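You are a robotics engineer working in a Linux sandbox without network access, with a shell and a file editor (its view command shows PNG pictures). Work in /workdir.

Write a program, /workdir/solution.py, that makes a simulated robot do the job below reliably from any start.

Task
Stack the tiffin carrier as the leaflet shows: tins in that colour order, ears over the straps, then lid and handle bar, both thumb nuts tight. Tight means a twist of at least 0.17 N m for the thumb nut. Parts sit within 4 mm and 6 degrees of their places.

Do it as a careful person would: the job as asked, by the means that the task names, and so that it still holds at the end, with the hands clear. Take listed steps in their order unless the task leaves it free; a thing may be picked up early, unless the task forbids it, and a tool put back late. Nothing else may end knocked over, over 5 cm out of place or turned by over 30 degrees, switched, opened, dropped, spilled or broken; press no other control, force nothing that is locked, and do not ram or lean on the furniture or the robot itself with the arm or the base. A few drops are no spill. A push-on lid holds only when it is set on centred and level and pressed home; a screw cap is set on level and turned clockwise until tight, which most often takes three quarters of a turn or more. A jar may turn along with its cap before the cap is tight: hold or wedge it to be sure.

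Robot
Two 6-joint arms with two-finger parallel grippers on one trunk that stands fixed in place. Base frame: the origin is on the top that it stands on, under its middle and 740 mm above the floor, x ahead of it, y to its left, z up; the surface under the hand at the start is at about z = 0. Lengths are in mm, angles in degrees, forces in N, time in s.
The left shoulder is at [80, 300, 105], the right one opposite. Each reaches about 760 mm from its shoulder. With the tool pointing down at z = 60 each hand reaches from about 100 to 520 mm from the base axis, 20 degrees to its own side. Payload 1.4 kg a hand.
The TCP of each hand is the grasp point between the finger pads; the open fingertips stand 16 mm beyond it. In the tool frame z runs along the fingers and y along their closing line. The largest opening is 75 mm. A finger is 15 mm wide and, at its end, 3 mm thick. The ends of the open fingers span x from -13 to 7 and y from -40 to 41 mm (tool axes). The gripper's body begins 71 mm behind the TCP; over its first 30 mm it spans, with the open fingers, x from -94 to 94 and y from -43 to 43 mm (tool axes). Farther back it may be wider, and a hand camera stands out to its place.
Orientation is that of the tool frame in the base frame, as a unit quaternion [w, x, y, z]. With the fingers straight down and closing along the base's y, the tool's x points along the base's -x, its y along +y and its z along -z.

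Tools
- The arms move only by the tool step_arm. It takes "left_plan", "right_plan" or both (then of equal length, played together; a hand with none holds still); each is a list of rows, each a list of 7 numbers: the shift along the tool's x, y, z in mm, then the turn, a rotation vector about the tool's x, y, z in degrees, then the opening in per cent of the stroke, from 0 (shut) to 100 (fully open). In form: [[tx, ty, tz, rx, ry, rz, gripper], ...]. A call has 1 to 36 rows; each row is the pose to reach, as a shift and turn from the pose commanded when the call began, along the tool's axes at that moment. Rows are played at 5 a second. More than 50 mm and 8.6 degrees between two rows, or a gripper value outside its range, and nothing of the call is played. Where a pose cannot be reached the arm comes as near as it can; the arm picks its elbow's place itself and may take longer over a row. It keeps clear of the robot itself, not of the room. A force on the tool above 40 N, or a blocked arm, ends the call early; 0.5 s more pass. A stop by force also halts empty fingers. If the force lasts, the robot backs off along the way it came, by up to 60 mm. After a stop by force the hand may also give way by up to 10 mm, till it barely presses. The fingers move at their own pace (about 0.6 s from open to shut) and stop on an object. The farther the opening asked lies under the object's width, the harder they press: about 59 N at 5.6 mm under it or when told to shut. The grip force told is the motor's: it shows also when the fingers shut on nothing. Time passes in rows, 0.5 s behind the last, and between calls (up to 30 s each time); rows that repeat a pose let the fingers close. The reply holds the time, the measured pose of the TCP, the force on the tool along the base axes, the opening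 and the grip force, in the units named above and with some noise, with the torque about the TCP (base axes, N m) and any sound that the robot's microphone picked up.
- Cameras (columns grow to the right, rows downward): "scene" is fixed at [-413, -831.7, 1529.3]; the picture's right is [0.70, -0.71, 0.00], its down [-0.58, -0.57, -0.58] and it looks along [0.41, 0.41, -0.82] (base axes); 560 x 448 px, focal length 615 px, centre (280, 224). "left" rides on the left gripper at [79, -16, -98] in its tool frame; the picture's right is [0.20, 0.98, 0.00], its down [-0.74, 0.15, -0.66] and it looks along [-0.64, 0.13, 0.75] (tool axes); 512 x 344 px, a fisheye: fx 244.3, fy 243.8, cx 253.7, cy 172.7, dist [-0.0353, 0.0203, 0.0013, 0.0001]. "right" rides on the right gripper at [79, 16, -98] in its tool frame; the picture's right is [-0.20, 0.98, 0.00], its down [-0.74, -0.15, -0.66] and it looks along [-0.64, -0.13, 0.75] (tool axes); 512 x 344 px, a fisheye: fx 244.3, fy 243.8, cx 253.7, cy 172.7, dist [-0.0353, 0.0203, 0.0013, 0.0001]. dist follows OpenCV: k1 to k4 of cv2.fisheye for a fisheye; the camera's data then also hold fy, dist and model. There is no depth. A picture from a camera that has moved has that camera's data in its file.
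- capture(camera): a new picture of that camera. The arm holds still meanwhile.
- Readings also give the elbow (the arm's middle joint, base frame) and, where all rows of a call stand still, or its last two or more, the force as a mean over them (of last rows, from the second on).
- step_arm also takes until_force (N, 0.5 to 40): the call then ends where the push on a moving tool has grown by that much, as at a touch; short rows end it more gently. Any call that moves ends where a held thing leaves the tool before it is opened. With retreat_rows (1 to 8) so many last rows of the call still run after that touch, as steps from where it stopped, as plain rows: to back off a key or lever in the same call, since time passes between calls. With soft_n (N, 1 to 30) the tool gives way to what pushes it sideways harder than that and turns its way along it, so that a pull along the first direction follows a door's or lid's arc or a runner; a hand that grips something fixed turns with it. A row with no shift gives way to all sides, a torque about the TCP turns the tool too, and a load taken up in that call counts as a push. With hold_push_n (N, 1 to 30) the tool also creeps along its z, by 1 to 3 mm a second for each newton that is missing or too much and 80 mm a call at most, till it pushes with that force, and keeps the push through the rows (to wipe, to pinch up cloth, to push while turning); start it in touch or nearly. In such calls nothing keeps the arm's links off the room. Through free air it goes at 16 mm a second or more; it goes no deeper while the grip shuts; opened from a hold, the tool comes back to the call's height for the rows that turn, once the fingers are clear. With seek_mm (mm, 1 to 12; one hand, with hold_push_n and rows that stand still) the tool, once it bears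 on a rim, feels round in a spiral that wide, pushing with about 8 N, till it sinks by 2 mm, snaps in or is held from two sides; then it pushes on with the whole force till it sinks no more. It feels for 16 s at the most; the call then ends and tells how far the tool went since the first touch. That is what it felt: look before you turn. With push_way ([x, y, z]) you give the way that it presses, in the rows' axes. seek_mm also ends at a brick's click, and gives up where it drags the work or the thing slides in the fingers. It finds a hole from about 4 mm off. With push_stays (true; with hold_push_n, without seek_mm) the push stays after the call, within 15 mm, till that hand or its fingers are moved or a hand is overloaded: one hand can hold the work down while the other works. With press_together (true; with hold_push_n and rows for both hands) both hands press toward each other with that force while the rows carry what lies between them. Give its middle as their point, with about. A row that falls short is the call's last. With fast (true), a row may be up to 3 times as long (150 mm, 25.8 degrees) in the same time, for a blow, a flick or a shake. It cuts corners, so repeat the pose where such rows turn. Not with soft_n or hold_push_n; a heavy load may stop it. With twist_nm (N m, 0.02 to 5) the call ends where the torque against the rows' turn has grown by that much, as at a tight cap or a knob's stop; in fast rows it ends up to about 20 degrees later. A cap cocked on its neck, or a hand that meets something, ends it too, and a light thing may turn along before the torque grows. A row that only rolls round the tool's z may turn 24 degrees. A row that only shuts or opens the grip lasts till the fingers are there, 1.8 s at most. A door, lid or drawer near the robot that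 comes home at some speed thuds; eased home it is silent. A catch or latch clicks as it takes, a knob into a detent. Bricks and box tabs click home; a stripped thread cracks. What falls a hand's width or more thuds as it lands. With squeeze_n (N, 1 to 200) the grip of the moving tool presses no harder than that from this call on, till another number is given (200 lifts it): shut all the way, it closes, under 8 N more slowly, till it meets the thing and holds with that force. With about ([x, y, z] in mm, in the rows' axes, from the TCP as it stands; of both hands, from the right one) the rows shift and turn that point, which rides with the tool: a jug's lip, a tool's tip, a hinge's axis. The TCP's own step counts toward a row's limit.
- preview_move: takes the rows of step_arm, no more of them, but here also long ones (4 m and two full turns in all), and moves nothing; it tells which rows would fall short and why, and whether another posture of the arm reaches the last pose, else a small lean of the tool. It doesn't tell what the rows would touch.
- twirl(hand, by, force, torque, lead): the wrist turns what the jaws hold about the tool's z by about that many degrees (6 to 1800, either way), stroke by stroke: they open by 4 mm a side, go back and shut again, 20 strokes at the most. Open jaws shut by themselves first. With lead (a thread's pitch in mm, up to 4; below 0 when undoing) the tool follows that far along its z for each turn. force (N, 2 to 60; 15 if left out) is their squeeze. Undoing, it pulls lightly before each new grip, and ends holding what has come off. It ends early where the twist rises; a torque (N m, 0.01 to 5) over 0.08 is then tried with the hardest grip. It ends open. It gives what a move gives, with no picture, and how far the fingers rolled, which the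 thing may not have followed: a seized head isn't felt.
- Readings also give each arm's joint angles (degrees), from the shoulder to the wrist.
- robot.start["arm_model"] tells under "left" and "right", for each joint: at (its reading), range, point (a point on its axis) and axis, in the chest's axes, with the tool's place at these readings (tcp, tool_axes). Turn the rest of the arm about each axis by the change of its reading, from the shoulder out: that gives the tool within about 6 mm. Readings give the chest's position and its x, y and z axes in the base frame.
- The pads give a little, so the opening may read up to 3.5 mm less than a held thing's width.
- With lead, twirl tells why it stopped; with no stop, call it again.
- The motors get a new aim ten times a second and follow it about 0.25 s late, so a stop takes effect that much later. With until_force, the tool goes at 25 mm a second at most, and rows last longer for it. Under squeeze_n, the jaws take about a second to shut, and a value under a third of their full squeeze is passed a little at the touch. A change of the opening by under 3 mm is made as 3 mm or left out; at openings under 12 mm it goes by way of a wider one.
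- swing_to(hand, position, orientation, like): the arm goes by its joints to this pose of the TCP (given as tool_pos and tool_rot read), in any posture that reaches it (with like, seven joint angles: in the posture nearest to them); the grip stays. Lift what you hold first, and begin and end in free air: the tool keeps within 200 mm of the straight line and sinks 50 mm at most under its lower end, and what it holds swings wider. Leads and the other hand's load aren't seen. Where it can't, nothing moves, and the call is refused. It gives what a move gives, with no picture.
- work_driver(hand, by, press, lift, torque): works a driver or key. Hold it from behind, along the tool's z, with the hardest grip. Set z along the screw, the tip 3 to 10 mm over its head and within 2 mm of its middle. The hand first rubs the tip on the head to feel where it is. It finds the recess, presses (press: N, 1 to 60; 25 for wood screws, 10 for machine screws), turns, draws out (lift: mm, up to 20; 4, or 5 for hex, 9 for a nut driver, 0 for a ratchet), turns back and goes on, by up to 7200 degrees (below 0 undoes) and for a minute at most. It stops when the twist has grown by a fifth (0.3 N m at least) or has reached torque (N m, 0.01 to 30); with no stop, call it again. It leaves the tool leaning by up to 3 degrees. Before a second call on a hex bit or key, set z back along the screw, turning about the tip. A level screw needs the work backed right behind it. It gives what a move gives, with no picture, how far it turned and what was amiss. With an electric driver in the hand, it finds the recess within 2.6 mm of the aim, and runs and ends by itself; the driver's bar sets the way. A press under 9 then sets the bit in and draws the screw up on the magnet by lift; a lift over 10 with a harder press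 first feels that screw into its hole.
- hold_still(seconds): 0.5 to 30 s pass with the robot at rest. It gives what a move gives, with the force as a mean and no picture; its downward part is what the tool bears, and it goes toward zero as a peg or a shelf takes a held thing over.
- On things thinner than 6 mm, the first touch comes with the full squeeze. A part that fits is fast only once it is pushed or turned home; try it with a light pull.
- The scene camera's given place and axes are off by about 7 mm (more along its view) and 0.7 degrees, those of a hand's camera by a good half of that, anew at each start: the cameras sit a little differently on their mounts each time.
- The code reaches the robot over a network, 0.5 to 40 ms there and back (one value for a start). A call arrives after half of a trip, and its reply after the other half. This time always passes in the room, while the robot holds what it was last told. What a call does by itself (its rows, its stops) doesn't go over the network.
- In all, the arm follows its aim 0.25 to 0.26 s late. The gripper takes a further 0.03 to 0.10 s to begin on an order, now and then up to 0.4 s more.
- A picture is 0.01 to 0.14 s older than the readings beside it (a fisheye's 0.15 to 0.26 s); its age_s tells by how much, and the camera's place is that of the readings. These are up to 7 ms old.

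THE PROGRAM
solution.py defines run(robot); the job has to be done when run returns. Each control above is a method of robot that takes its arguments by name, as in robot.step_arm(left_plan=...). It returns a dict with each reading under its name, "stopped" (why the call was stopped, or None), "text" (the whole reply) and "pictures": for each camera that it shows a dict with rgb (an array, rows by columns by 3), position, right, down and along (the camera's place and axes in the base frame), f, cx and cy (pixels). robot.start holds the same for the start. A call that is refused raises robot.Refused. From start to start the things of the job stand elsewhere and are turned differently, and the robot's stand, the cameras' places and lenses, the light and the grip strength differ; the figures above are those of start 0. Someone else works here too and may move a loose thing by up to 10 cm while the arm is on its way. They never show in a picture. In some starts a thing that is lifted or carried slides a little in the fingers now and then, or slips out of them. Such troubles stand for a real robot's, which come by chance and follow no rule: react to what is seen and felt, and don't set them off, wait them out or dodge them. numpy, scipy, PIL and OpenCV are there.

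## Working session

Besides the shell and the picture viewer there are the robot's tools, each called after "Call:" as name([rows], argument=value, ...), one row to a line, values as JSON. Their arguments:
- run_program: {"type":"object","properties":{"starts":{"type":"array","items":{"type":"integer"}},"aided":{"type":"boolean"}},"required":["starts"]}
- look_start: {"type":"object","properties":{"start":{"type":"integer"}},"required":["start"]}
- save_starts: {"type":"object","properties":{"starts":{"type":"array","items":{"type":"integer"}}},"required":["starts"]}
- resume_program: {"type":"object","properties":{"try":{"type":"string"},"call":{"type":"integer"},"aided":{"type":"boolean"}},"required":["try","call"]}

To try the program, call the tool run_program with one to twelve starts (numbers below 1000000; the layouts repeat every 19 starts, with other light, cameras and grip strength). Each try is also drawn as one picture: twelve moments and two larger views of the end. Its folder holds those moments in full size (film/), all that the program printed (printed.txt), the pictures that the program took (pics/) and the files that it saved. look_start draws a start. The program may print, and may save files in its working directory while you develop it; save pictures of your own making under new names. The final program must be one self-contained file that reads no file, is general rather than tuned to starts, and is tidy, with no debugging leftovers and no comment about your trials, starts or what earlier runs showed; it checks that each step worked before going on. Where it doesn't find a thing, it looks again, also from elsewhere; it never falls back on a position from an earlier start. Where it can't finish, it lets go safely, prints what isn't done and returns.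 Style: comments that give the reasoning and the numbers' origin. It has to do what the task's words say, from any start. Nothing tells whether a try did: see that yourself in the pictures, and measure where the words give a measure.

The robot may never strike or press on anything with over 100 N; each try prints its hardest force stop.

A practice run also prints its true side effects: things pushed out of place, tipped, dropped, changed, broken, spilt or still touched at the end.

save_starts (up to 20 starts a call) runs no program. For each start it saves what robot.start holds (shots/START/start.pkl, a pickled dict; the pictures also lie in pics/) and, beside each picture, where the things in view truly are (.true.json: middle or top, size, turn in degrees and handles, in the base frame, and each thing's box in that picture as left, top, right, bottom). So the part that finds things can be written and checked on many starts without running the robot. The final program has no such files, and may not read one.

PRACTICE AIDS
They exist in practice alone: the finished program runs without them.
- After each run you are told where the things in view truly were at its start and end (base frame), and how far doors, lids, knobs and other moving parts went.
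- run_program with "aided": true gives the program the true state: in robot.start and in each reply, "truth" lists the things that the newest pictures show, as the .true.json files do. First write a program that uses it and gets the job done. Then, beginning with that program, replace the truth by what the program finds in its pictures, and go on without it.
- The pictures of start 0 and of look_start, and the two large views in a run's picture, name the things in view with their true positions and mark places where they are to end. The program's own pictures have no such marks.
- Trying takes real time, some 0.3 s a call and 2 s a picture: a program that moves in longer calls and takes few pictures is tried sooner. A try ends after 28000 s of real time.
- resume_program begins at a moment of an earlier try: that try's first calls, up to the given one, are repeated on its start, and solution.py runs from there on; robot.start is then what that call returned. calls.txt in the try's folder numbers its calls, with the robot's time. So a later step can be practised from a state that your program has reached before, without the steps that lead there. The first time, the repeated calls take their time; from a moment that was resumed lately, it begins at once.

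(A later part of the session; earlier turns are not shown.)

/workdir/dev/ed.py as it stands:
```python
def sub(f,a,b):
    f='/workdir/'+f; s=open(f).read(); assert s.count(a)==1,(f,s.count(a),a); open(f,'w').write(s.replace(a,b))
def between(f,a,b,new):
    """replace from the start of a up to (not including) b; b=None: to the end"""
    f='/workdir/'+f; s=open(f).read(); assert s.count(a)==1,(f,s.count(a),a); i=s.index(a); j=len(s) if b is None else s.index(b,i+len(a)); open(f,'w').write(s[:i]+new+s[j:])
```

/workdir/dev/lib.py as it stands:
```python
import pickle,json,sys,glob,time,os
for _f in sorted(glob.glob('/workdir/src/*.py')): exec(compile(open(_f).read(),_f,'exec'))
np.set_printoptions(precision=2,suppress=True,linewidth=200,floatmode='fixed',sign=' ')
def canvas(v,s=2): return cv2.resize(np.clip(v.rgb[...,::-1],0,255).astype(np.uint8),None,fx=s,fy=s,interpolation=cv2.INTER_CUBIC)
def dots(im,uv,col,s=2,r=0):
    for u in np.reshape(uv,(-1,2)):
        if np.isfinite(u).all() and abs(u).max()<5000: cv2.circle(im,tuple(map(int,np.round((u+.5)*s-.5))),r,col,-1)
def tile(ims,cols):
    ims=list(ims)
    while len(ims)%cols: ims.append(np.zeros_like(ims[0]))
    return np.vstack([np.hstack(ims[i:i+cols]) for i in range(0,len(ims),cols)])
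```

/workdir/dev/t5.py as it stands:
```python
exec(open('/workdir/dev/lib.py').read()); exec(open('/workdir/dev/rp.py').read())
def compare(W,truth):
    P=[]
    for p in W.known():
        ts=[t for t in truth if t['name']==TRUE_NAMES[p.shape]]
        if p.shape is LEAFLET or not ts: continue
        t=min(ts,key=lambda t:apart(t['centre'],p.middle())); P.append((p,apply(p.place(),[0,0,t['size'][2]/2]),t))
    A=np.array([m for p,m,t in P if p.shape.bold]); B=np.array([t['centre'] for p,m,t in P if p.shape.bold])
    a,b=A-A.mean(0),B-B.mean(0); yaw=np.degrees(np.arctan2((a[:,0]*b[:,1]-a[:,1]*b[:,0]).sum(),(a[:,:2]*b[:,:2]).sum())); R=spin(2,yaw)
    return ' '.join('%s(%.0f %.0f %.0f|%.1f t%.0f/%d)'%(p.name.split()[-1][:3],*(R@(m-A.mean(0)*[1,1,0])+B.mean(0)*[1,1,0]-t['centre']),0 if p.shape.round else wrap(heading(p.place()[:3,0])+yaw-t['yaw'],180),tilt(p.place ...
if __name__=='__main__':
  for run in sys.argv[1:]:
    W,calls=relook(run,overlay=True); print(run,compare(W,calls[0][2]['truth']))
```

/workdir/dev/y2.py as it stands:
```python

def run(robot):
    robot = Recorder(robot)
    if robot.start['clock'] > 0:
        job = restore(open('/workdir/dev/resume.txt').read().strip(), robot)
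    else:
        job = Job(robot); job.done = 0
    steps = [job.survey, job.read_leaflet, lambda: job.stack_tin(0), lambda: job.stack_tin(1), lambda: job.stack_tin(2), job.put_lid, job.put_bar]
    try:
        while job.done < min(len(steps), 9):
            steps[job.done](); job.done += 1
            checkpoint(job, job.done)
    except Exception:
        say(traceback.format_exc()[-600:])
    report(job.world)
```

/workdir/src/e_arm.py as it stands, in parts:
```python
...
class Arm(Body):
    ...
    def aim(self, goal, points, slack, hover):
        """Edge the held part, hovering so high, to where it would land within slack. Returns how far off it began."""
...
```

```bash
cd /workdir; cut -c1-200 runs/013_start0/dev.txt
```

```text
8 12s look r 1.7 tin0:0.80/158/0 tin1:0.95/153/0 tin2:0.74/113/1 | 
11 20s look r 0.7 tin0:0.79/158/1 | 
14 27s look r 0.7 tin0:0.79/158/5 lid3:0.97/76/1 | 
17 33s look r 2.5 tin2:0.91/158/1 lid3:0.96/23/1 tin1:0.86/146/1 bar6:0.84/56/0 | 
21 45s look l 0.3 tin1:0.79/94/3 tin2:0.96/158/2 | 
24 50s look l 0.6 tin1:0.89/153/3 tin2:0.70/125/1 bar6:0.84/47/1 | 
27 56s look l 1.2 tin2:0.85/158/5 tin1:0.98/132/4 bar6:1.00/24/2 fra4:0.84/220/7 lea5:1.00/48/3 | 
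30 60s look l 0.7 tin2:0.85/105/5 tin1:0.95/57/2 bar6:0.99/72/1 lea5:1.00/34/1 nut7:1.00/41/0 nut8:1.00/44/0 | 
30 60s CHECKPOINT 1
34 71s look r 0.6 tin0:0.99/82/3 tin2:0.80/28/1 fra4:0.64/80/5 lea5:1.00/43/2 bar6:0.81/40/1 | 
34 71s order [ 0.93  0.53  0.19 -0.45 -0.67 -0.67]
34 71s CHECKPOINT 2
34 71s best r 356 room 13.9 margin 9.8 cost 0.7 [ 16.00 -11.00   6.00 -12.00  29.00  61.00]
34 71s best r 382 room 12.4 margin 10.4 cost 0.7 [ 17.00 -11.00   6.00 -12.00  28.00  59.00]
37 78s look r 0.2 tin0:0.93/148/7 lid3:0.69/59/4 | 
40 82s settle 2 [ 1.01  0.01  0.02 -0.02  0.04 -0.02]
41 83s closed tin 3.5 59.3 [-0.85  0.89  0.12 -0.14  0.12  0.06]
44 86s look r 0.1 tin0:0.97/106/5 | lid3:0.56/37/-1
44 86s in hand [-2.76 -1.08  0.72 -0.51 -0.01  1.78] [0.61 1.08 1.05 0.26 0.22 0.69] sag [ 0.00  0.00 -0.12  0.19  0.00  0.08]
47 92s look r 0.2 tin0:0.86/107/6 tin1:0.93/153/2 tin2:1.00/31/3 fra4:0.87/101/10 | 
50 95s look r 0.3 tin0:0.85/107/0 tin1:0.92/153/1 tin2:0.97/34/3 fra4:0.86/93/4 | 
75 113s aim [6.1, 2.8, 2.7, 2.4, 2.2, 2.6, 2.6, 1.7, 2.0, 1.7, 2.5, 2.0, 2.0, 1.9, 1.9, 2.2, 1.5, 4.5, 1.2, 2.6, 1.5, 1.9, 1.7, 4.8, 2.5] h 4.8
77 114s look r 0.2 tin0:0.86/107/0 tin1:0.93/153/3 tin2:0.93/39/2 fra4:0.90/98/3 | 
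101 132s aim [2.6, 3.0, 2.8, 2.8, 1.6, 2.7, 1.3, 3.1, 1.5, 1.4, 1.3, 1.4, 1.4, 1.5, 2.3, 1.5, 2.5, 3.0, 3.4, 2.6, 2.5, 2.5, 2.0, 1.6, 0.8] h 4.1
103 134s look r 0.2 tin0:0.88/107/13 tin1:0.95/153/1 tin2:0.97/37/2 fra4:0.87/96/4 | 
104 134s aim [1.7, 0.8] h 4.3
106 136s look r 0.2 tin0:0.89/107/11 tin1:0.92/153/2 tin2:0.95/38/2 fra4:0.89/95/3 | 
108 137s aim [1.3, 2.3, 0.9] h 4.2
109 138s dipped [ 0.75 -1.09 -7.83  0.74 -1.86 -6.94] [-0.3, 0.1, -1.6]
111 139s look r 0.2 tin0:0.89/106/4 tin1:0.93/153/3 tin2:1.00/30/4 fra4:0.87/84/3 | 
111 139s   seen [-0.27 -1.45 -7.64 -0.28 -2.35 -6.66]
113 141s look r 0.2 tin0:0.87/106/3 tin1:0.92/153/1 tin2:1.00/30/2 fra4:0.86/83/3 | 
116 143s look r 0.2 tin0:0.90/103/2 tin1:0.91/153/2 tin2:0.97/28/3 fra4:0.86/78/2 | 
141 162s aim [7.1, 4.4, 4.4, 4.4, 4.3, 5.1, 3.8, 5.1, 4.9, 4.8, 4.2, 4.9, 3.6, 4.6, 3.8, 4.6, 3.2, 3.2, 4.2, 4.2, 4.0, 4.3, 5.1, 3.5, 5.4] h 3.4
143 163s look r 0.2 tin0:0.90/101/2 tin1:0.92/153/1 tin2:0.97/31/2 fra4:0.95/82/3 | 
168 181s aim [4.3, 2.7, 1.4, 3.0, 2.1, 2.1, 3.8, 2.2, 2.0, 2.0, 1.9, 1.7, 3.5, 2.9, 3.0, 3.1, 3.0, 4.5, 3.7, 3.4, 3.9, 3.2, 4.2, 3.8, 4.9] h 3.6
170 182s look r 0.2 tin0:0.89/103/3 tin1:0.92/153/2 tin2:1.00/30/3 fra4:0.89/81/4 | 
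195 201s aim [4.0, 2.0, 1.9, 2.0, 2.0, 2.1, 2.1, 2.1, 1.2, 1.6, 1.1, 1.4, 1.3, 1.8, 1.1, 1.4, 1.0, 1.3, 1.3, 1.3, 1.3, 1.1, 1.4, 1.4, 2.0] h 3.8
197 202s look r 0.2 tin0:0.90/103/2 tin1:0.90/153/0 tin2:0.97/28/2 fra4:0.92/81/2 | 
222 221s aim [2.7, 2.6, 2.7, 2.4, 3.0, 3.2, 3.1, 3.1, 2.9, 2.7, 1.9, 2.4, 1.5, 3.2, 1.1, 2.7, 2.1, 1.1, 1.1, 1.1, 1.7, 1.8, 2.4, 3.3, 1.5] h 3.7
224 222s look r 0.3 tin0:0.91/101/2 tin1:0.92/153/2 tin2:0.94/29/2 fra4:0.94/81/2 | 
249 240s aim [2.7, 2.0, 2.7, 2.3, 1.9, 2.3, 2.3, 2.6, 2.4, 2.8, 2.0, 3.4, 3.3, 3.2, 3.2, 3.1, 2.9, 2.6, 2.2, 2.2, 2.4, 1.9, 3.5, 3.1, 3.5] h 3.1
250 241s dipped [-0.85 -1.56 -6.88 -0.85 -1.13 -5.68] [-0.3, -0.2, -0.7]
252 242s look r 0.3 tin0:0.91/101/1 tin1:0.88/152/1 tin2:0.96/25/2 fra4:0.91/81/2 | 
252 242s   seen [ 0.25 -1.07 -6.69  0.25 -0.71 -5.53]
255 247s look r 0.3 tin0:0.96/100/1 tin1:0.82/139/1 tin2:0.67/28/2 fra4:0.90/61/5 | 
255 247s   near [-0.18 -1.97  5.15 -0.89 -0.32 -0.78] [-0.2, -0.4, 0.3]
265 255s settle 10 [-0.58 -0.60  0.08  0.13  0.01 -0.46]
268 257s look r 0.3 tin0:0.91/99/2 tin1:0.85/135/5 tin2:0.71/29/1 fra4:0.94/60/2 | 
268 257s   down [-0.15 -0.35  1.97  0.05  0.14 -0.09] [-1.2, -0.9, 5.7]
272 261s look r 0.4 tin0:0.98/126/1 tin1:0.87/122/1 tin2:0.86/56/1 fra4:0.75/73/3 lea5:1.00/26/5 | 
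272 261s   sits [ 0.21  0.12  2.16  0.17 -0.06 -0.56]
273 263s CHECKPOINT 3
273 263s best r 301 room 12.2 margin 15.6 cost 0.8 [ 19.00 -12.00   8.00 -18.00  26.00  49.00]
273 263s best r 304 room 12.1 margin 17.9 cost 1.0 [ 19.00 -13.00  10.00 -20.00  26.00  46.00]
276 268s look r 0.2 tin1:0.91/151/5 tin2:0.92/157/1 bar6:0.81/52/4 | 
277 270s settle 0 [ 0.76 -0.17  1.48 -0.02 -0.19 -0.35]
278 271s closed tin 2.9 59.3 [-0.84  0.25 -1.28  0.30  0.07  0.20]
281 273s look r 0.2 tin1:0.91/106/13 tin2:0.85/53/3 | 
281 273s in hand [ 4.00 -1.44  1.87 -1.33  0.20  3.16] [0.42 1.13 0.89 0.26 0.24 0.76] sag [ 0.03 -0.14 -0.06 -0.15 -0.04  0.04]
284 278s look r 0.2 tin1:0.92/106/1 tin0:0.92/72/2 tin2:0.72/80/4 fra4:0.91/75/1 lea5:0.96/24/5 bar6:0.81/25/2 | 
287 280s look r 0.3 tin1:0.93/106/0 tin0:0.96/73/5 tin2:0.86/78/3 fra4:0.67/63/1 lea5:0.96/25/4 bar6:0.66/27/3 | 
312 299s aim [5.5, 2.5, 2.9, 3.0, 3.5, 2.8, 1.5, 2.0, 1.6, 1.4, 3.2, 2.3, 1.6, 3.3, 3.1, 1.5, 1.8, 1.8, 1.4, 1.8, 1.4, 2.1, 1.3, 2.7, 2.1] h 6.0
314 300s look r 0.2 tin1:0.92/106/1 tin0:0.93/74/1 tin2:0.88/86/3 fra4:0.83/69/1 lea5:1.00/23/3 bar6:0.65/29/2 | 
339 319s aim [1.1, 2.0, 1.4, 1.5, 3.0, 2.7, 2.4, 1.9, 3.3, 3.1, 2.0, 2.4, 2.1, 1.1, 1.2, 1.2, 1.2, 1.4, 3.8, 1.5, 1.2, 2.4, 1.1, 2.9, 1.2] h 5.9
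340 320s dipped [-0.92  2.34 -4.79 -0.92  2.04 -5.41] [-1.1, 0.2, -1.2]
342 321s look r 0.2 tin1:0.89/106/0 tin0:0.91/73/2 tin2:0.87/76/2 fra4:0.78/59/1 lea5:1.00/23/2 bar6:0.77/24/1 | 
342 321s   seen [-0.84  2.16 -4.87 -0.84  1.73 -5.31]
344 322s look r 0.3 tin1:0.88/106/0 tin0:0.89/73/1 tin2:0.87/76/3 fra4:0.78/59/2 lea5:1.00/23/1 bar6:0.62/24/1 | 
347 325s look r 0.2 tin1:0.91/103/0 tin0:0.94/77/1 tin2:0.83/74/2 fra4:0.83/50/2 lea5:0.96/23/2 bar6:0.64/20/4 | 
372 344s aim [10.1, 5.8, 6.0, 5.2, 5.6, 4.7, 4.8, 4.7, 4.8, 4.5, 5.2, 4.7, 5.0, 4.1, 2.6, 3.0, 3.3, 3.6, 4.3, 2.7, 4.4, 3.8, 2.8, 2.4, 3.5] h 5.5
374 345s look r 0.2 tin1:0.92/104/0 tin0:0.91/75/2 tin2:0.85/76/2 fra4:0.83/49/1 lea5:1.00/22/1 bar6:0.61/21/2 | 
387 354s aim [2.5, 2.8, 2.6, 2.7, 2.8, 2.0, 1.3, 1.0, 1.2, 1.1, 1.2, 1.2, 1.4, 0.7] h 5.9
389 355s look r 0.3 tin1:0.92/105/0 tin0:0.96/72/2 tin2:0.86/76/2 fra4:0.79/51/2 lea5:1.00/22/1 | bar6:0.54/22/-1
398 362s aim [1.3, 1.6, 1.1, 1.3, 1.9, 1.9, 1.7, 3.1, 2.2, 0.8] h 5.8
399 364s dipped [-1.05  0.83 -5.98 -1.05  0.45 -6.00] [-1.5, -0.5, -1.1]
401 365s look r 0.3 tin1:0.89/102/13 tin0:0.95/80/2 tin2:0.88/73/2 fra4:0.75/55/1 lea5:1.00/21/1 | 
401 365s   seen [-0.59  1.65 -4.96 -0.59  0.54 -5.30]
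404 368s look r 0.4 tin1:0.90/103/0 tin0:0.79/51/2 tin2:0.98/51/3 fra4:0.90/89/2 | 
404 368s   near [-0.78  0.80  8.20 -0.14  0.06 -0.32] [1.5, -0.8, -0.2]
404 368s settle 0 [-0.62 -0.45  0.45 -0.30  0.03 -0.19]
407 371s look r 0.3 tin1:0.89/100/6 tin0:0.73/39/2 tin2:0.98/48/2 fra4:0.80/92/1 | 
407 371s   down [-0.55  0.44  0.82 -0.08  0.04 -0.42] [-1.0, -0.8, 4.9]
411 376s look r 0.5 tin1:0.95/132/0 tin2:0.88/66/1 fra4:0.67/82/2 lea5:1.00/20/1 | tin0:0.59/30/-1
411 376s   sits [-0.54  0.21  0.85 -0.30  0.06 -0.38]
412 377s CHECKPOINT 4
412 377s best r 292 room 12.1 margin 14.2 cost 0.0 [ 28.00  -5.00   0.00 -16.00   9.00  23.00]
412 377s best r 255 room 13.3 margin 17.1 cost 0.0 [ 28.00  -7.00   3.00 -19.00  10.00  22.00]
415 382s look r 0.3 tin2:0.96/153/4 nut8:0.94/41/29 bar6:1.00/46/2 nut7:0.86/27/3 | 
416 384s settle 0 [-1.42  0.67  0.80 -0.08 -0.27 -0.00]
417 385s closed tin 3.5 59.0 [ 1.26 -0.43 -0.38 -0.01  0.14 -0.09]
420 388s look r 0.2 tin2:0.89/104/3 nut8:0.92/43/5 bar6:1.00/31/3 nut7:0.85/40/2 | 
420 388s in hand [ 1.69 -1.28  0.89 -0.29  0.36  1.48] [0.37 0.92 0.86 0.23 0.24 0.70] sag [ 0.00 -0.06 -0.24  0.05  0.00  0.00]
423 393s look r 0.2 tin2:0.90/103/0 tin1:1.00/82/3 fra4:0.67/82/2 lea5:1.00/23/2 bar6:0.84/71/1 | tin0:0.57/26/-1
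426 395s look r 0.3 tin2:0.91/103/0 tin1:0.98/79/2 fra4:0.75/74/2 lea5:1.00/21/5 bar6:0.91/72/2 | tin0:0.50/30/-1
428 397s aim [3.6, 2.2, 1.0] h 3.1
430 398s look r 0.3 tin2:0.90/103/0 tin1:1.00/84/1 fra4:0.60/73/1 lea5:1.00/22/2 bar6:0.82/74/1 | tin0:0.52/27/-1
430 398s aim [0.9] h 3.3
431 399s dipped [ 0.09  0.75 -6.05  0.09  1.40 -6.36] [-0.8, -0.9, -0.2]
433 400s look r 0.3 tin2:0.91/103/0 tin1:0.97/76/1 fra4:0.67/70/1 lea5:1.00/20/2 bar6:0.82/70/2 | tin0:0.45/31/-1
433 400s   seen [ 0.15  0.99 -6.01  0.15  1.50 -6.33]
435 402s look r 0.3 tin2:0.91/103/0 tin1:0.97/78/2 fra4:0.64/67/0 lea5:1.00/20/1 bar6:0.83/70/2 | tin0:0.44/32/-1
438 404s look r 0.2 tin2:0.93/100/0 tin1:0.99/74/1 fra4:0.60/72/0 lea5:1.00/21/6 bar6:0.78/72/0 | tin0:0.44/34/-1
463 422s aim [8.1, 5.5, 5.0, 4.6, 4.5, 4.3, 3.9, 2.7, 1.8, 1.7, 1.3, 2.3, 2.4, 1.5, 1.5, 1.5, 1.2, 1.4, 1.1, 1.2, 1.6, 1.6, 1.4, 1.5, 2.9] h 3.6
465 423s look r 0.2 tin2:0.92/101/0 tin1:0.97/77/2 fra4:0.73/67/0 lea5:1.00/22/2 bar6:0.86/72/3 | tin0:0.44/32/-1
485 438s aim [1.8, 2.0, 1.6, 1.1, 2.6, 2.2, 1.9, 2.0, 1.8, 2.6, 2.6, 2.3, 1.5, 1.9, 2.3, 2.2, 1.5, 1.9, 1.7, 2.0, 0.8] h 4.5
487 439s look r 0.3 tin2:0.90/102/0 tin1:0.97/77/1 fra4:0.64/68/1 lea5:1.00/22/2 bar6:0.86/72/1 | tin0:0.44/32/-1
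497 447s aim [1.2, 1.7, 1.9, 1.4, 1.7, 2.0, 2.3, 1.6, 1.2, 1.6, 0.9] h 4.1
498 448s dipped [-0.75  1.18 -4.39 -0.75  0.33 -4.71] [-3.6, -0.4, -2.1]
500 449s look r 0.3 tin2:0.94/101/0 tin1:0.99/70/1 fra4:0.67/74/1 lea5:1.00/21/2 bar6:0.82/66/1 | tin0:0.38/38/-1
500 449s   seen [-0.09  1.08 -3.94 -0.09  0.77 -4.58]
503 452s look r 0.5 tin2:0.98/96/0 tin1:0.65/53/1 fra4:0.71/91/3 lea5:1.00/20/1 bar6:0.85/58/3 | tin0:0.41/39/-1
503 452s   near [-0.31  1.29  6.80  0.55  0.17 -0.10] [2.7, 1.2, 1.0]
506 455s settle 3 [-0.99  0.43  0.32  0.04 -0.19 -0.27]
509 457s look r 0.3 tin2:0.98/96/3 tin1:0.74/37/4 fra4:0.83/86/0 bar6:0.92/58/2 | tin0:0.37/39/-1
509 457s   down [-0.57  0.61 -0.25  0.14  0.13 -0.10] [1.6, 0.0, 1.2]
513 461s look r 0.4 tin2:0.91/130/1 tin1:0.77/41/2 fra4:0.73/119/1 lea5:1.00/21/3 bar6:0.89/54/1 | tin0:0.45/29/-1
513 461s   sits [-0.60 -0.20 -0.79 -0.36  0.23 -0.19]
514 462s CHECKPOINT 5
514 462s best r 490 room 14.9 margin 13.1 cost 0.0 [ 21.00   0.00  -8.00 -15.00  -6.00 -14.00]
514 462s best r 484 room 13.6 margin 12.9 cost 0.0 [ 20.00   1.00  -8.00 -15.00   1.00   1.00]
517 468s look r 0.3 lid3:0.94/76/9 tin0:0.67/25/3 fra4:0.74/77/8 lea5:1.00/30/1 | tin2:0.56/39/-1 tin1:0.57/26/-1
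520 472s settle 2 [ 0.77 -0.10 -0.52 -0.17 -0.10  0.11]
521 473s closed lid 20.5 59.3 [-1.08  0.38  0.52  0.06  0.13 -0.09]
524 475s look r 0.4 lid3:0.84/62/0 tin1:0.74/25/15 fra4:0.82/66/3 lea5:1.00/34/2 | tin2:0.43/33/-1
524 475s in hand [ 0.68  0.29  0.29 -0.00  0.13 -0.05] [ 0.35  0.39  0.73  0.27  0.25 20.01] sag [ 0.00 -0.07  0.01 -0.08  0.00  0.00]
527 480s look r 0.3 lid3:0.74/63/10 tin2:0.95/55/4 tin1:0.64/20/4 fra4:0.69/56/0 lea5:1.00/34/3 bar6:0.95/77/1 | 
530 483s look r 0.4 lid3:0.76/61/1 tin2:0.91/30/1 tin1:0.72/30/2 tin0:0.67/19/2 fra4:0.72/111/3 lea5:1.00/34/2 bar6:0.87/77/1 | 
530 483s   near [-0.22  0.37  5.41  0.16  0.49 -0.33] [3.0, 0.3, -0.1]
538 489s settle 8 [-0.34 -0.31 -0.73 -0.18 -0.28  0.09]
541 492s look r 0.5 lid3:0.76/61/0 tin2:0.84/35/5 tin1:0.73/31/4 tin0:0.64/20/4 fra4:0.76/110/3 lea5:1.00/34/1 bar6:0.94/77/5 | 
541 492s   down [ 1.17 -0.02 -0.58 -0.01 -0.27  0.21] [0.8, 0.3, 2.5]
545 496s look r 0.4 lid3:0.84/74/1 tin2:0.93/41/0 fra4:0.72/104/3 lea5:1.00/38/2 bar6:0.85/77/1 | tin1:0.52/23/-1
545 496s   sits [ 1.27 -0.15 -0.85 -0.20  0.17  0.23]
546 497s CHECKPOINT 6
546 497s best r 161 room 18.8 margin 12.0 cost 6.8 [  21.00  -10.00    2.00  -14.00  -16.00 -104.00]
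546 497s best r 151 room 18.1 margin 11.6 cost 7.3 [  23.00  -11.00    3.00  -15.00  -19.00 -106.00]
549 502s look r 0.2 bar6:0.90/58/7 nut7:0.97/40/27 lea5:1.00/27/4 | 
550 504s settle 0 [ 0.89 -0.45  1.02 -0.22 -0.01 -0.21]
551 505s closed handle bar 14.1 59.3 [-0.71  0.55 -0.90  0.24  0.12  0.24]
554 508s look r 0.3 bar6:0.82/43/1 nut7:0.88/40/10 lea5:1.00/30/2 | 
554 508s in hand [-0.98 -0.18  0.73 -0.46  0.21 -0.10] [0.40 0.48 0.92 1.31 0.45 0.35] sag [ 0.00 -0.31  0.22 -0.29  0.00 -0.09]
557 512s look r 0.2 lid3:1.00/49/6 tin2:0.86/26/5 bar6:0.78/43/4 lea5:1.00/47/2 | 
560 514s look r 0.3 lid3:0.98/49/6 tin2:0.81/30/3 bar6:0.76/43/1 lea5:1.00/47/3 | tin1:0.36/23/-1
585 533s aim [16.8, 5.5, 4.9, 5.1, 4.5, 3.8, 3.8, 1.1, 3.1, 2.8, 3.5, 4.7, 2.8, 3.0, 3.0, 2.7, 3.2, 6.7, 5.2, 4.5, 3.0, 2.9, 2.9, 3.1, 3.4] h 6.3
587 534s look r 0.3 lid3:0.96/52/1 tin2:0.89/35/5 bar6:0.78/43/0 lea5:1.00/48/2 | tin1:0.23/24/-1 tin0:0.53/32/-1
588 535s aim [3.6, 0.9] h 6.5
590 536s look r 0.3 lid3:0.93/53/1 tin2:0.94/33/5 bar6:0.73/43/0 fra4:0.67/20/4 lea5:1.00/48/1 | tin1:0.30/25/-1 tin0:0.39/21/-1
615 554s aim [2.0, 1.7, 5.0, 7.4, 4.2, 3.9, 3.9, 3.3, 2.4, 1.5, 3.1, 1.3, 2.4, 2.3, 2.6, 1.6, 1.8, 1.2, 2.2, 1.2, 2.1, 1.6, 1.8, 2.3, 2.3] h 5.3
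617 556s look r 0.3 lid3:0.93/52/1 tin2:0.85/32/5 bar6:0.75/42/0 lea5:1.00/48/3 | tin1:0.32/26/-1 tin0:0.35/21/-1
642 574s aim [1.8, 2.1, 1.8, 3.0, 2.5, 1.6, 2.9, 1.1, 1.7, 3.4, 2.8, 5.9, 1.6, 1.7, 2.2, 1.6, 2.0, 2.0, 1.7, 1.7, 2.0, 1.6, 2.3, 4.1, 3.4] h 5.3
644 575s look r 0.3 lid3:0.94/52/1 tin2:0.82/32/6 bar6:0.73/42/0 lea5:1.00/48/2 | tin1:0.39/26/-1 tin0:0.30/21/-1
653 582s aim [2.6, 2.1, 2.4, 2.1, 2.1, 2.1, 2.1, 2.1, 1.2, 1.0] h 4.9
654 583s dipped [-0.56 -0.66 -5.86 -0.57 -0.35 -6.54] [-0.2, -0.8, -2.1]
656 584s look r 0.3 lid3:0.93/53/0 tin2:0.81/35/5 bar6:0.79/37/3 lea5:1.00/47/1 | tin1:0.40/23/-1
656 584s   seen [-0.03 -0.13 -5.55 -0.04 -0.42 -6.64]
659 587s look r 0.3 lid3:0.94/50/1 tin2:0.96/26/5 bar6:0.76/32/1 fra4:0.76/45/3 lea5:1.00/47/3 | tin1:0.53/28/-1 tin0:0.33/22/-1
659 587s   down [ 0.21 -0.45 -0.60 -0.24  0.08  0.36] [1.0, 0.8, 1.8]
663 591s look r 0.2 lid3:0.93/55/1 tin2:0.81/29/2 bar6:0.87/50/1 fra4:0.58/45/2 lea5:1.00/48/2 | tin1:0.30/25/-1 tin0:0.26/21/-1
663 591s   sits [ 0.98 -0.16 -1.10 -0.06  0.54  0.32]
663 591s CHECKPOINT 7
663 591s right stand [ 1.00  0.24 -0.72 -0.24 -1.59  0.14] off [0.19 0.48 0.21 0.87 0.96 0.49] bend [0.00 0.05 0.13 0.21 1.09 0.54] cam [ 78.83  16.62 -96.13] +- [0.64 0.48 0.41] fr [1.27 1.00 0.80 0.
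663 591s left stand [-1.15  1.46 -2.49  0.07 -0.51  0.03] off [ 0.04  0.12 -0.05  2.39  0.85  1.78] bend [0.00 0.05 0.06 0.37 0.50 0.51] cam [  83.22  -10.71 -102.06] +- [0.96 1.15 1.95] fr [0.70 1.20
663 591s tin ([342.0, -187.5, 8.4], -82.1, 0.3)
663 591s tin ([341.5, -188.5, 49.1], 98.2, 0.1)
663 591s tin ([342.2, -188.5, 90.2], 97.6, 0.4)
663 591s lid ([342.7, -186.8, 128.9], 50.1, 0.5)
663 591s frame ([341.9, -187.9, 0.1], 97.7, 0.0)
663 591s leaflet ([516.3, -214.0, 0.4], 0.4, 0.0)
663 591s handle bar ([341.8, -186.9, 155.6], 98.0, 0.6)
663 591s thumb nut ([461.2, 198.9, 6.6], -68.9, 5.8)
663 591s thumb nut ([316.4, 181.0, 7.8], -31.8, 2.9)
```

View /workdir/runs/013_start3/film.png

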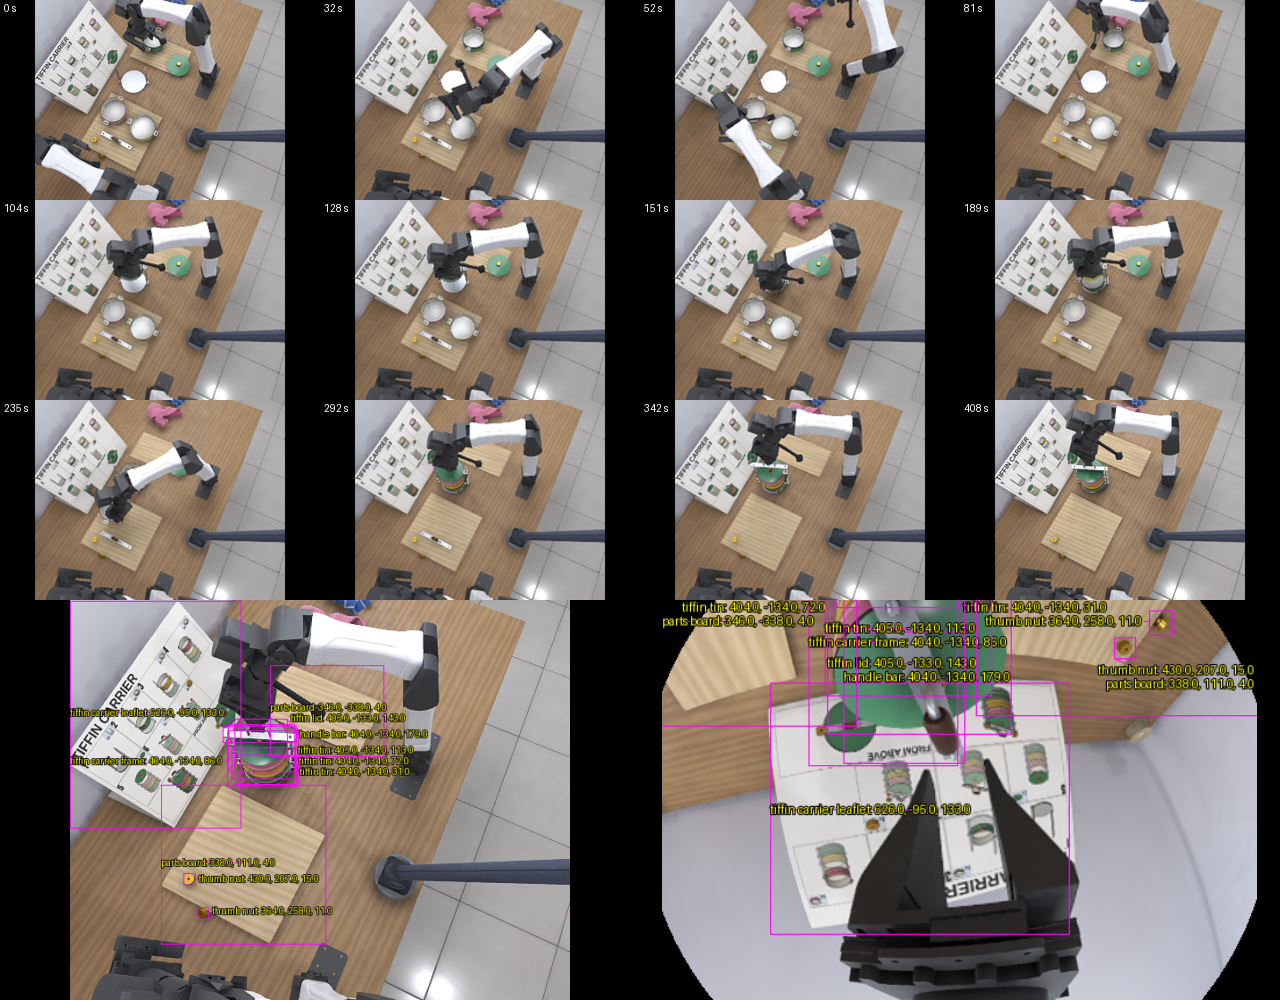

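```bash
cd /workdir
for s in 3 7; do grep -v " look \| best " runs/013_start$s/dev.txt | grep -v "^[0-9]* [0-9]*s \(tin\|lid\|frame\|leaf\|handle\|thumb\|left\|right\)" | python3 -c "
import sys,re
for l in sys.stdin:
    m=re.match(r'(\d+) (\d+)s aim \[(.*)\]',l)
    if m: v=m[3].split(', '); print('   aim',len(v),v[0],v[-1],end=';')
    elif 'dipped' in l or 'settle' in l or 'near' in l or 'down' in l: pass
    else: print(l.strip()[:75])
"; done
```

```text
36 68s CHECKPOINT 1
40 75s order [ 0.59  0.97 -0.64 -0.64  0.13 -0.53]
40 75s CHECKPOINT 2
46 86s closed tin 3.0 53.0 [ 1.32 -0.83  0.18  0.08  0.26 -0.31]
49 88s in hand [-1.81  0.01  1.22  1.06  0.38  2.17] [0.91 0.73 1.18 0.30 0
   aim 8 7.8 0.8;   aim 5 1.0 0.5;71 108s   seen [ 0.29 -2.05 -6.83  0.27 -1.72 -4.43]
   aim 25 3.6 1.6;   aim 9 1.7 0.9;   aim 3 3.3 0.3;   aim 1 0.3 0.3;120 143s   seen [ 1.13 -0.33 -8.79  1.09 -0.46 -5.70]
136 159s   sits [-1.00 -0.25  1.50 -0.05  0.41  0.16]
137 161s CHECKPOINT 3
144 170s closed tin 3.6 53.3 [ 0.18 -0.57 -0.75  0.11  0.20  0.36]
147 173s in hand [-0.93  0.50  0.94  0.55  0.25  1.03] [0.94 0.61 0.91 0.29
   aim 16 5.1 0.9;   aim 1 0.8 0.8;173 194s   seen [ 0.09 -0.62 -8.41  0.05 -0.16 -4.99]
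   aim 5 2.4 1.0;   aim 14 1.1 1.0;200 213s   seen [ 0.62 -0.28 -9.16  0.55 -0.49 -4.77]
211 225s   sits [-1.12  2.09  0.35  0.15  0.41 -1.32]
212 226s CHECKPOINT 4
217 234s closed tin 3.2 52.8 [-1.20  0.71 -0.49 -0.07  0.27 -0.12]
220 236s in hand [ 3.20  1.41  0.87 -0.36 -0.01  2.82] [0.71 0.86 0.86 0.27
   aim 2 1.5 0.4;230 246s   seen [ 0.12  0.53 -4.58  0.10  0.23 -7.30]
   aim 5 1.4 0.8;242 255s   seen [-0.32  0.34 -2.59 -0.32  0.81 -3.30]
255 266s   sits [ 0.99 -0.61 -0.54 -0.25 -0.09  0.05]
256 267s CHECKPOINT 5
262 276s closed lid 20.7 52.8 [-0.36 -0.25  0.47  0.22  0.28  0.02]
265 279s in hand [-0.05 -0.36 -0.12 -0.07  0.29 -0.05] [ 0.41  0.41  0.71  
282 297s   sits [ 1.53 -0.44 -0.65 -0.26 -0.06 -0.09]
283 298s CHECKPOINT 6
289 306s closed handle bar 14.1 53.0 [ 1.09 -0.78  0.12  0.15  0.06 -0.11]
292 309s in hand [ 0.22 -0.73  0.03  0.03 -0.14  0.51] [0.83 0.45 1.05 1.30
   aim 25 10.5 1.2;   aim 9 4.2 0.8;   aim 25 2.2 4.5;   aim 25 7.0 3.0;   aim 25 2.3 2.9;417 401s   seen [-0.46  0.20 -8.38 -0.46  0.59 -8.98]
424 408s   sits [-1.53 -0.02  2.30 -0.65 -0.35 -0.47]
424 408s CHECKPOINT 7
36 64s CHECKPOINT 1
40 72s order [ 0.11 -0.54  0.95  0.53 -0.70 -0.70]
40 72s CHECKPOINT 2
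48 84s closed tin 3.6 53.9 [ 0.90  0.24  0.33 -0.24  0.24 -0.19]
51 86s in hand [ 2.51  0.72  0.90 -0.88 -0.06  1.95] [1.23 0.88 1.33 0.27 0
   aim 4 4.7 0.5;   aim 11 1.1 0.6;75 106s   seen [ 0.22  0.83 -4.01  0.21  1.56 -5.01]
   aim 4 1.7 0.5;   aim 1 0.6 0.6;88 115s   seen [-0.37  0.42 -3.53 -0.39  0.84 -5.64]
100 128s   sits [-0.03 -0.10  1.80 -0.42 -0.19  0.22]
101 130s CHECKPOINT 3
107 139s closed tin 3.1 53.8 [ 0.68 -0.43 -0.36  0.07  0.20 -0.04]
110 142s in hand [ 0.72 -0.95  0.11  0.41  0.01 -1.60] [0.81 0.44 0.81 0.25
   aim 8 6.4 0.9;   aim 5 1.8 0.7;   aim 1 0.7 0.7;134 162s   seen [ 0.59 -0.79 -5.89  0.56 -1.05 -8.66]
   aim 12 6.2 0.9;   aim 3 1.3 0.4;157 178s   seen [-0.27 -0.74 -4.65 -0.29  0.57 -6.44]
178 197s   sits [ 0.22  0.08  0.16  0.00 -0.41  0.20]
179 198s CHECKPOINT 4
185 207s closed tin 3.5 53.9 [ 2.01 -0.46  1.57  0.12  0.11  0.37]
188 210s in hand [-0.04 -1.20  0.20 -0.00 -0.09 -1.43] [0.75 0.38 0.73 0.24
   aim 22 8.0 0.7;   aim 1 0.5 0.5;220 235s   seen [ 0.48 -0.45 -5.79  0.46 -0.68 -8.16]
   aim 8 2.3 1.0;   aim 1 0.8 0.8;237 248s   seen [ 0.25 -0.69 -4.97  0.22  0.16 -7.87]
259 266s   sits [ 0.83 -0.63 -1.08 -0.22 -0.29 -0.06]
260 267s CHECKPOINT 5
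266 275s closed lid 20.8 53.9 [-0.28  0.18  0.72 -0.09  0.11  0.02]
269 278s in hand [-0.18  0.70 -0.03 -0.39 -0.25  0.01] [ 0.45  0.42  0.61  
291 299s   sits [ 1.07 -1.07 -0.80 -0.34 -0.03  0.30]
292 300s CHECKPOINT 6
298 309s closed handle bar 14.2 53.6 [ 0.06 -0.41  1.76  0.07 -0.01  0.20]
301 311s in hand [-1.66  0.40 -0.00 -2.98  0.40 -0.18] [0.63 0.48 0.97 1.13
   aim 25 10.0 1.4;   aim 25 3.5 1.2;   aim 25 2.0 1.9;   aim 16 2.7 0.8;   aim 1 0.9 0.9;408 390s   seen [-1.43 -1.26 -2.13 -1.44 -0.84 -3.63]
415 397s   sits [-1.93 -0.31  2.33  0.44  2.74 -0.32]
415 397s CHECKPOINT 7
```

```bash
cd /workdir && ls && wc -l src/*.py
```

```text
__pycache__
dev
pics
runs
shots
solution.py
src
start0
  200 src/a_core.py
  319 src/b_shapes.py
  131 src/c_view.py
  192 src/d_find.py
  264 src/e_arm.py
  228 src/f_world.py
  131 src/g_plan.py
  168 src/h_hand.py
  148 src/i_job.py
 1781 total
```

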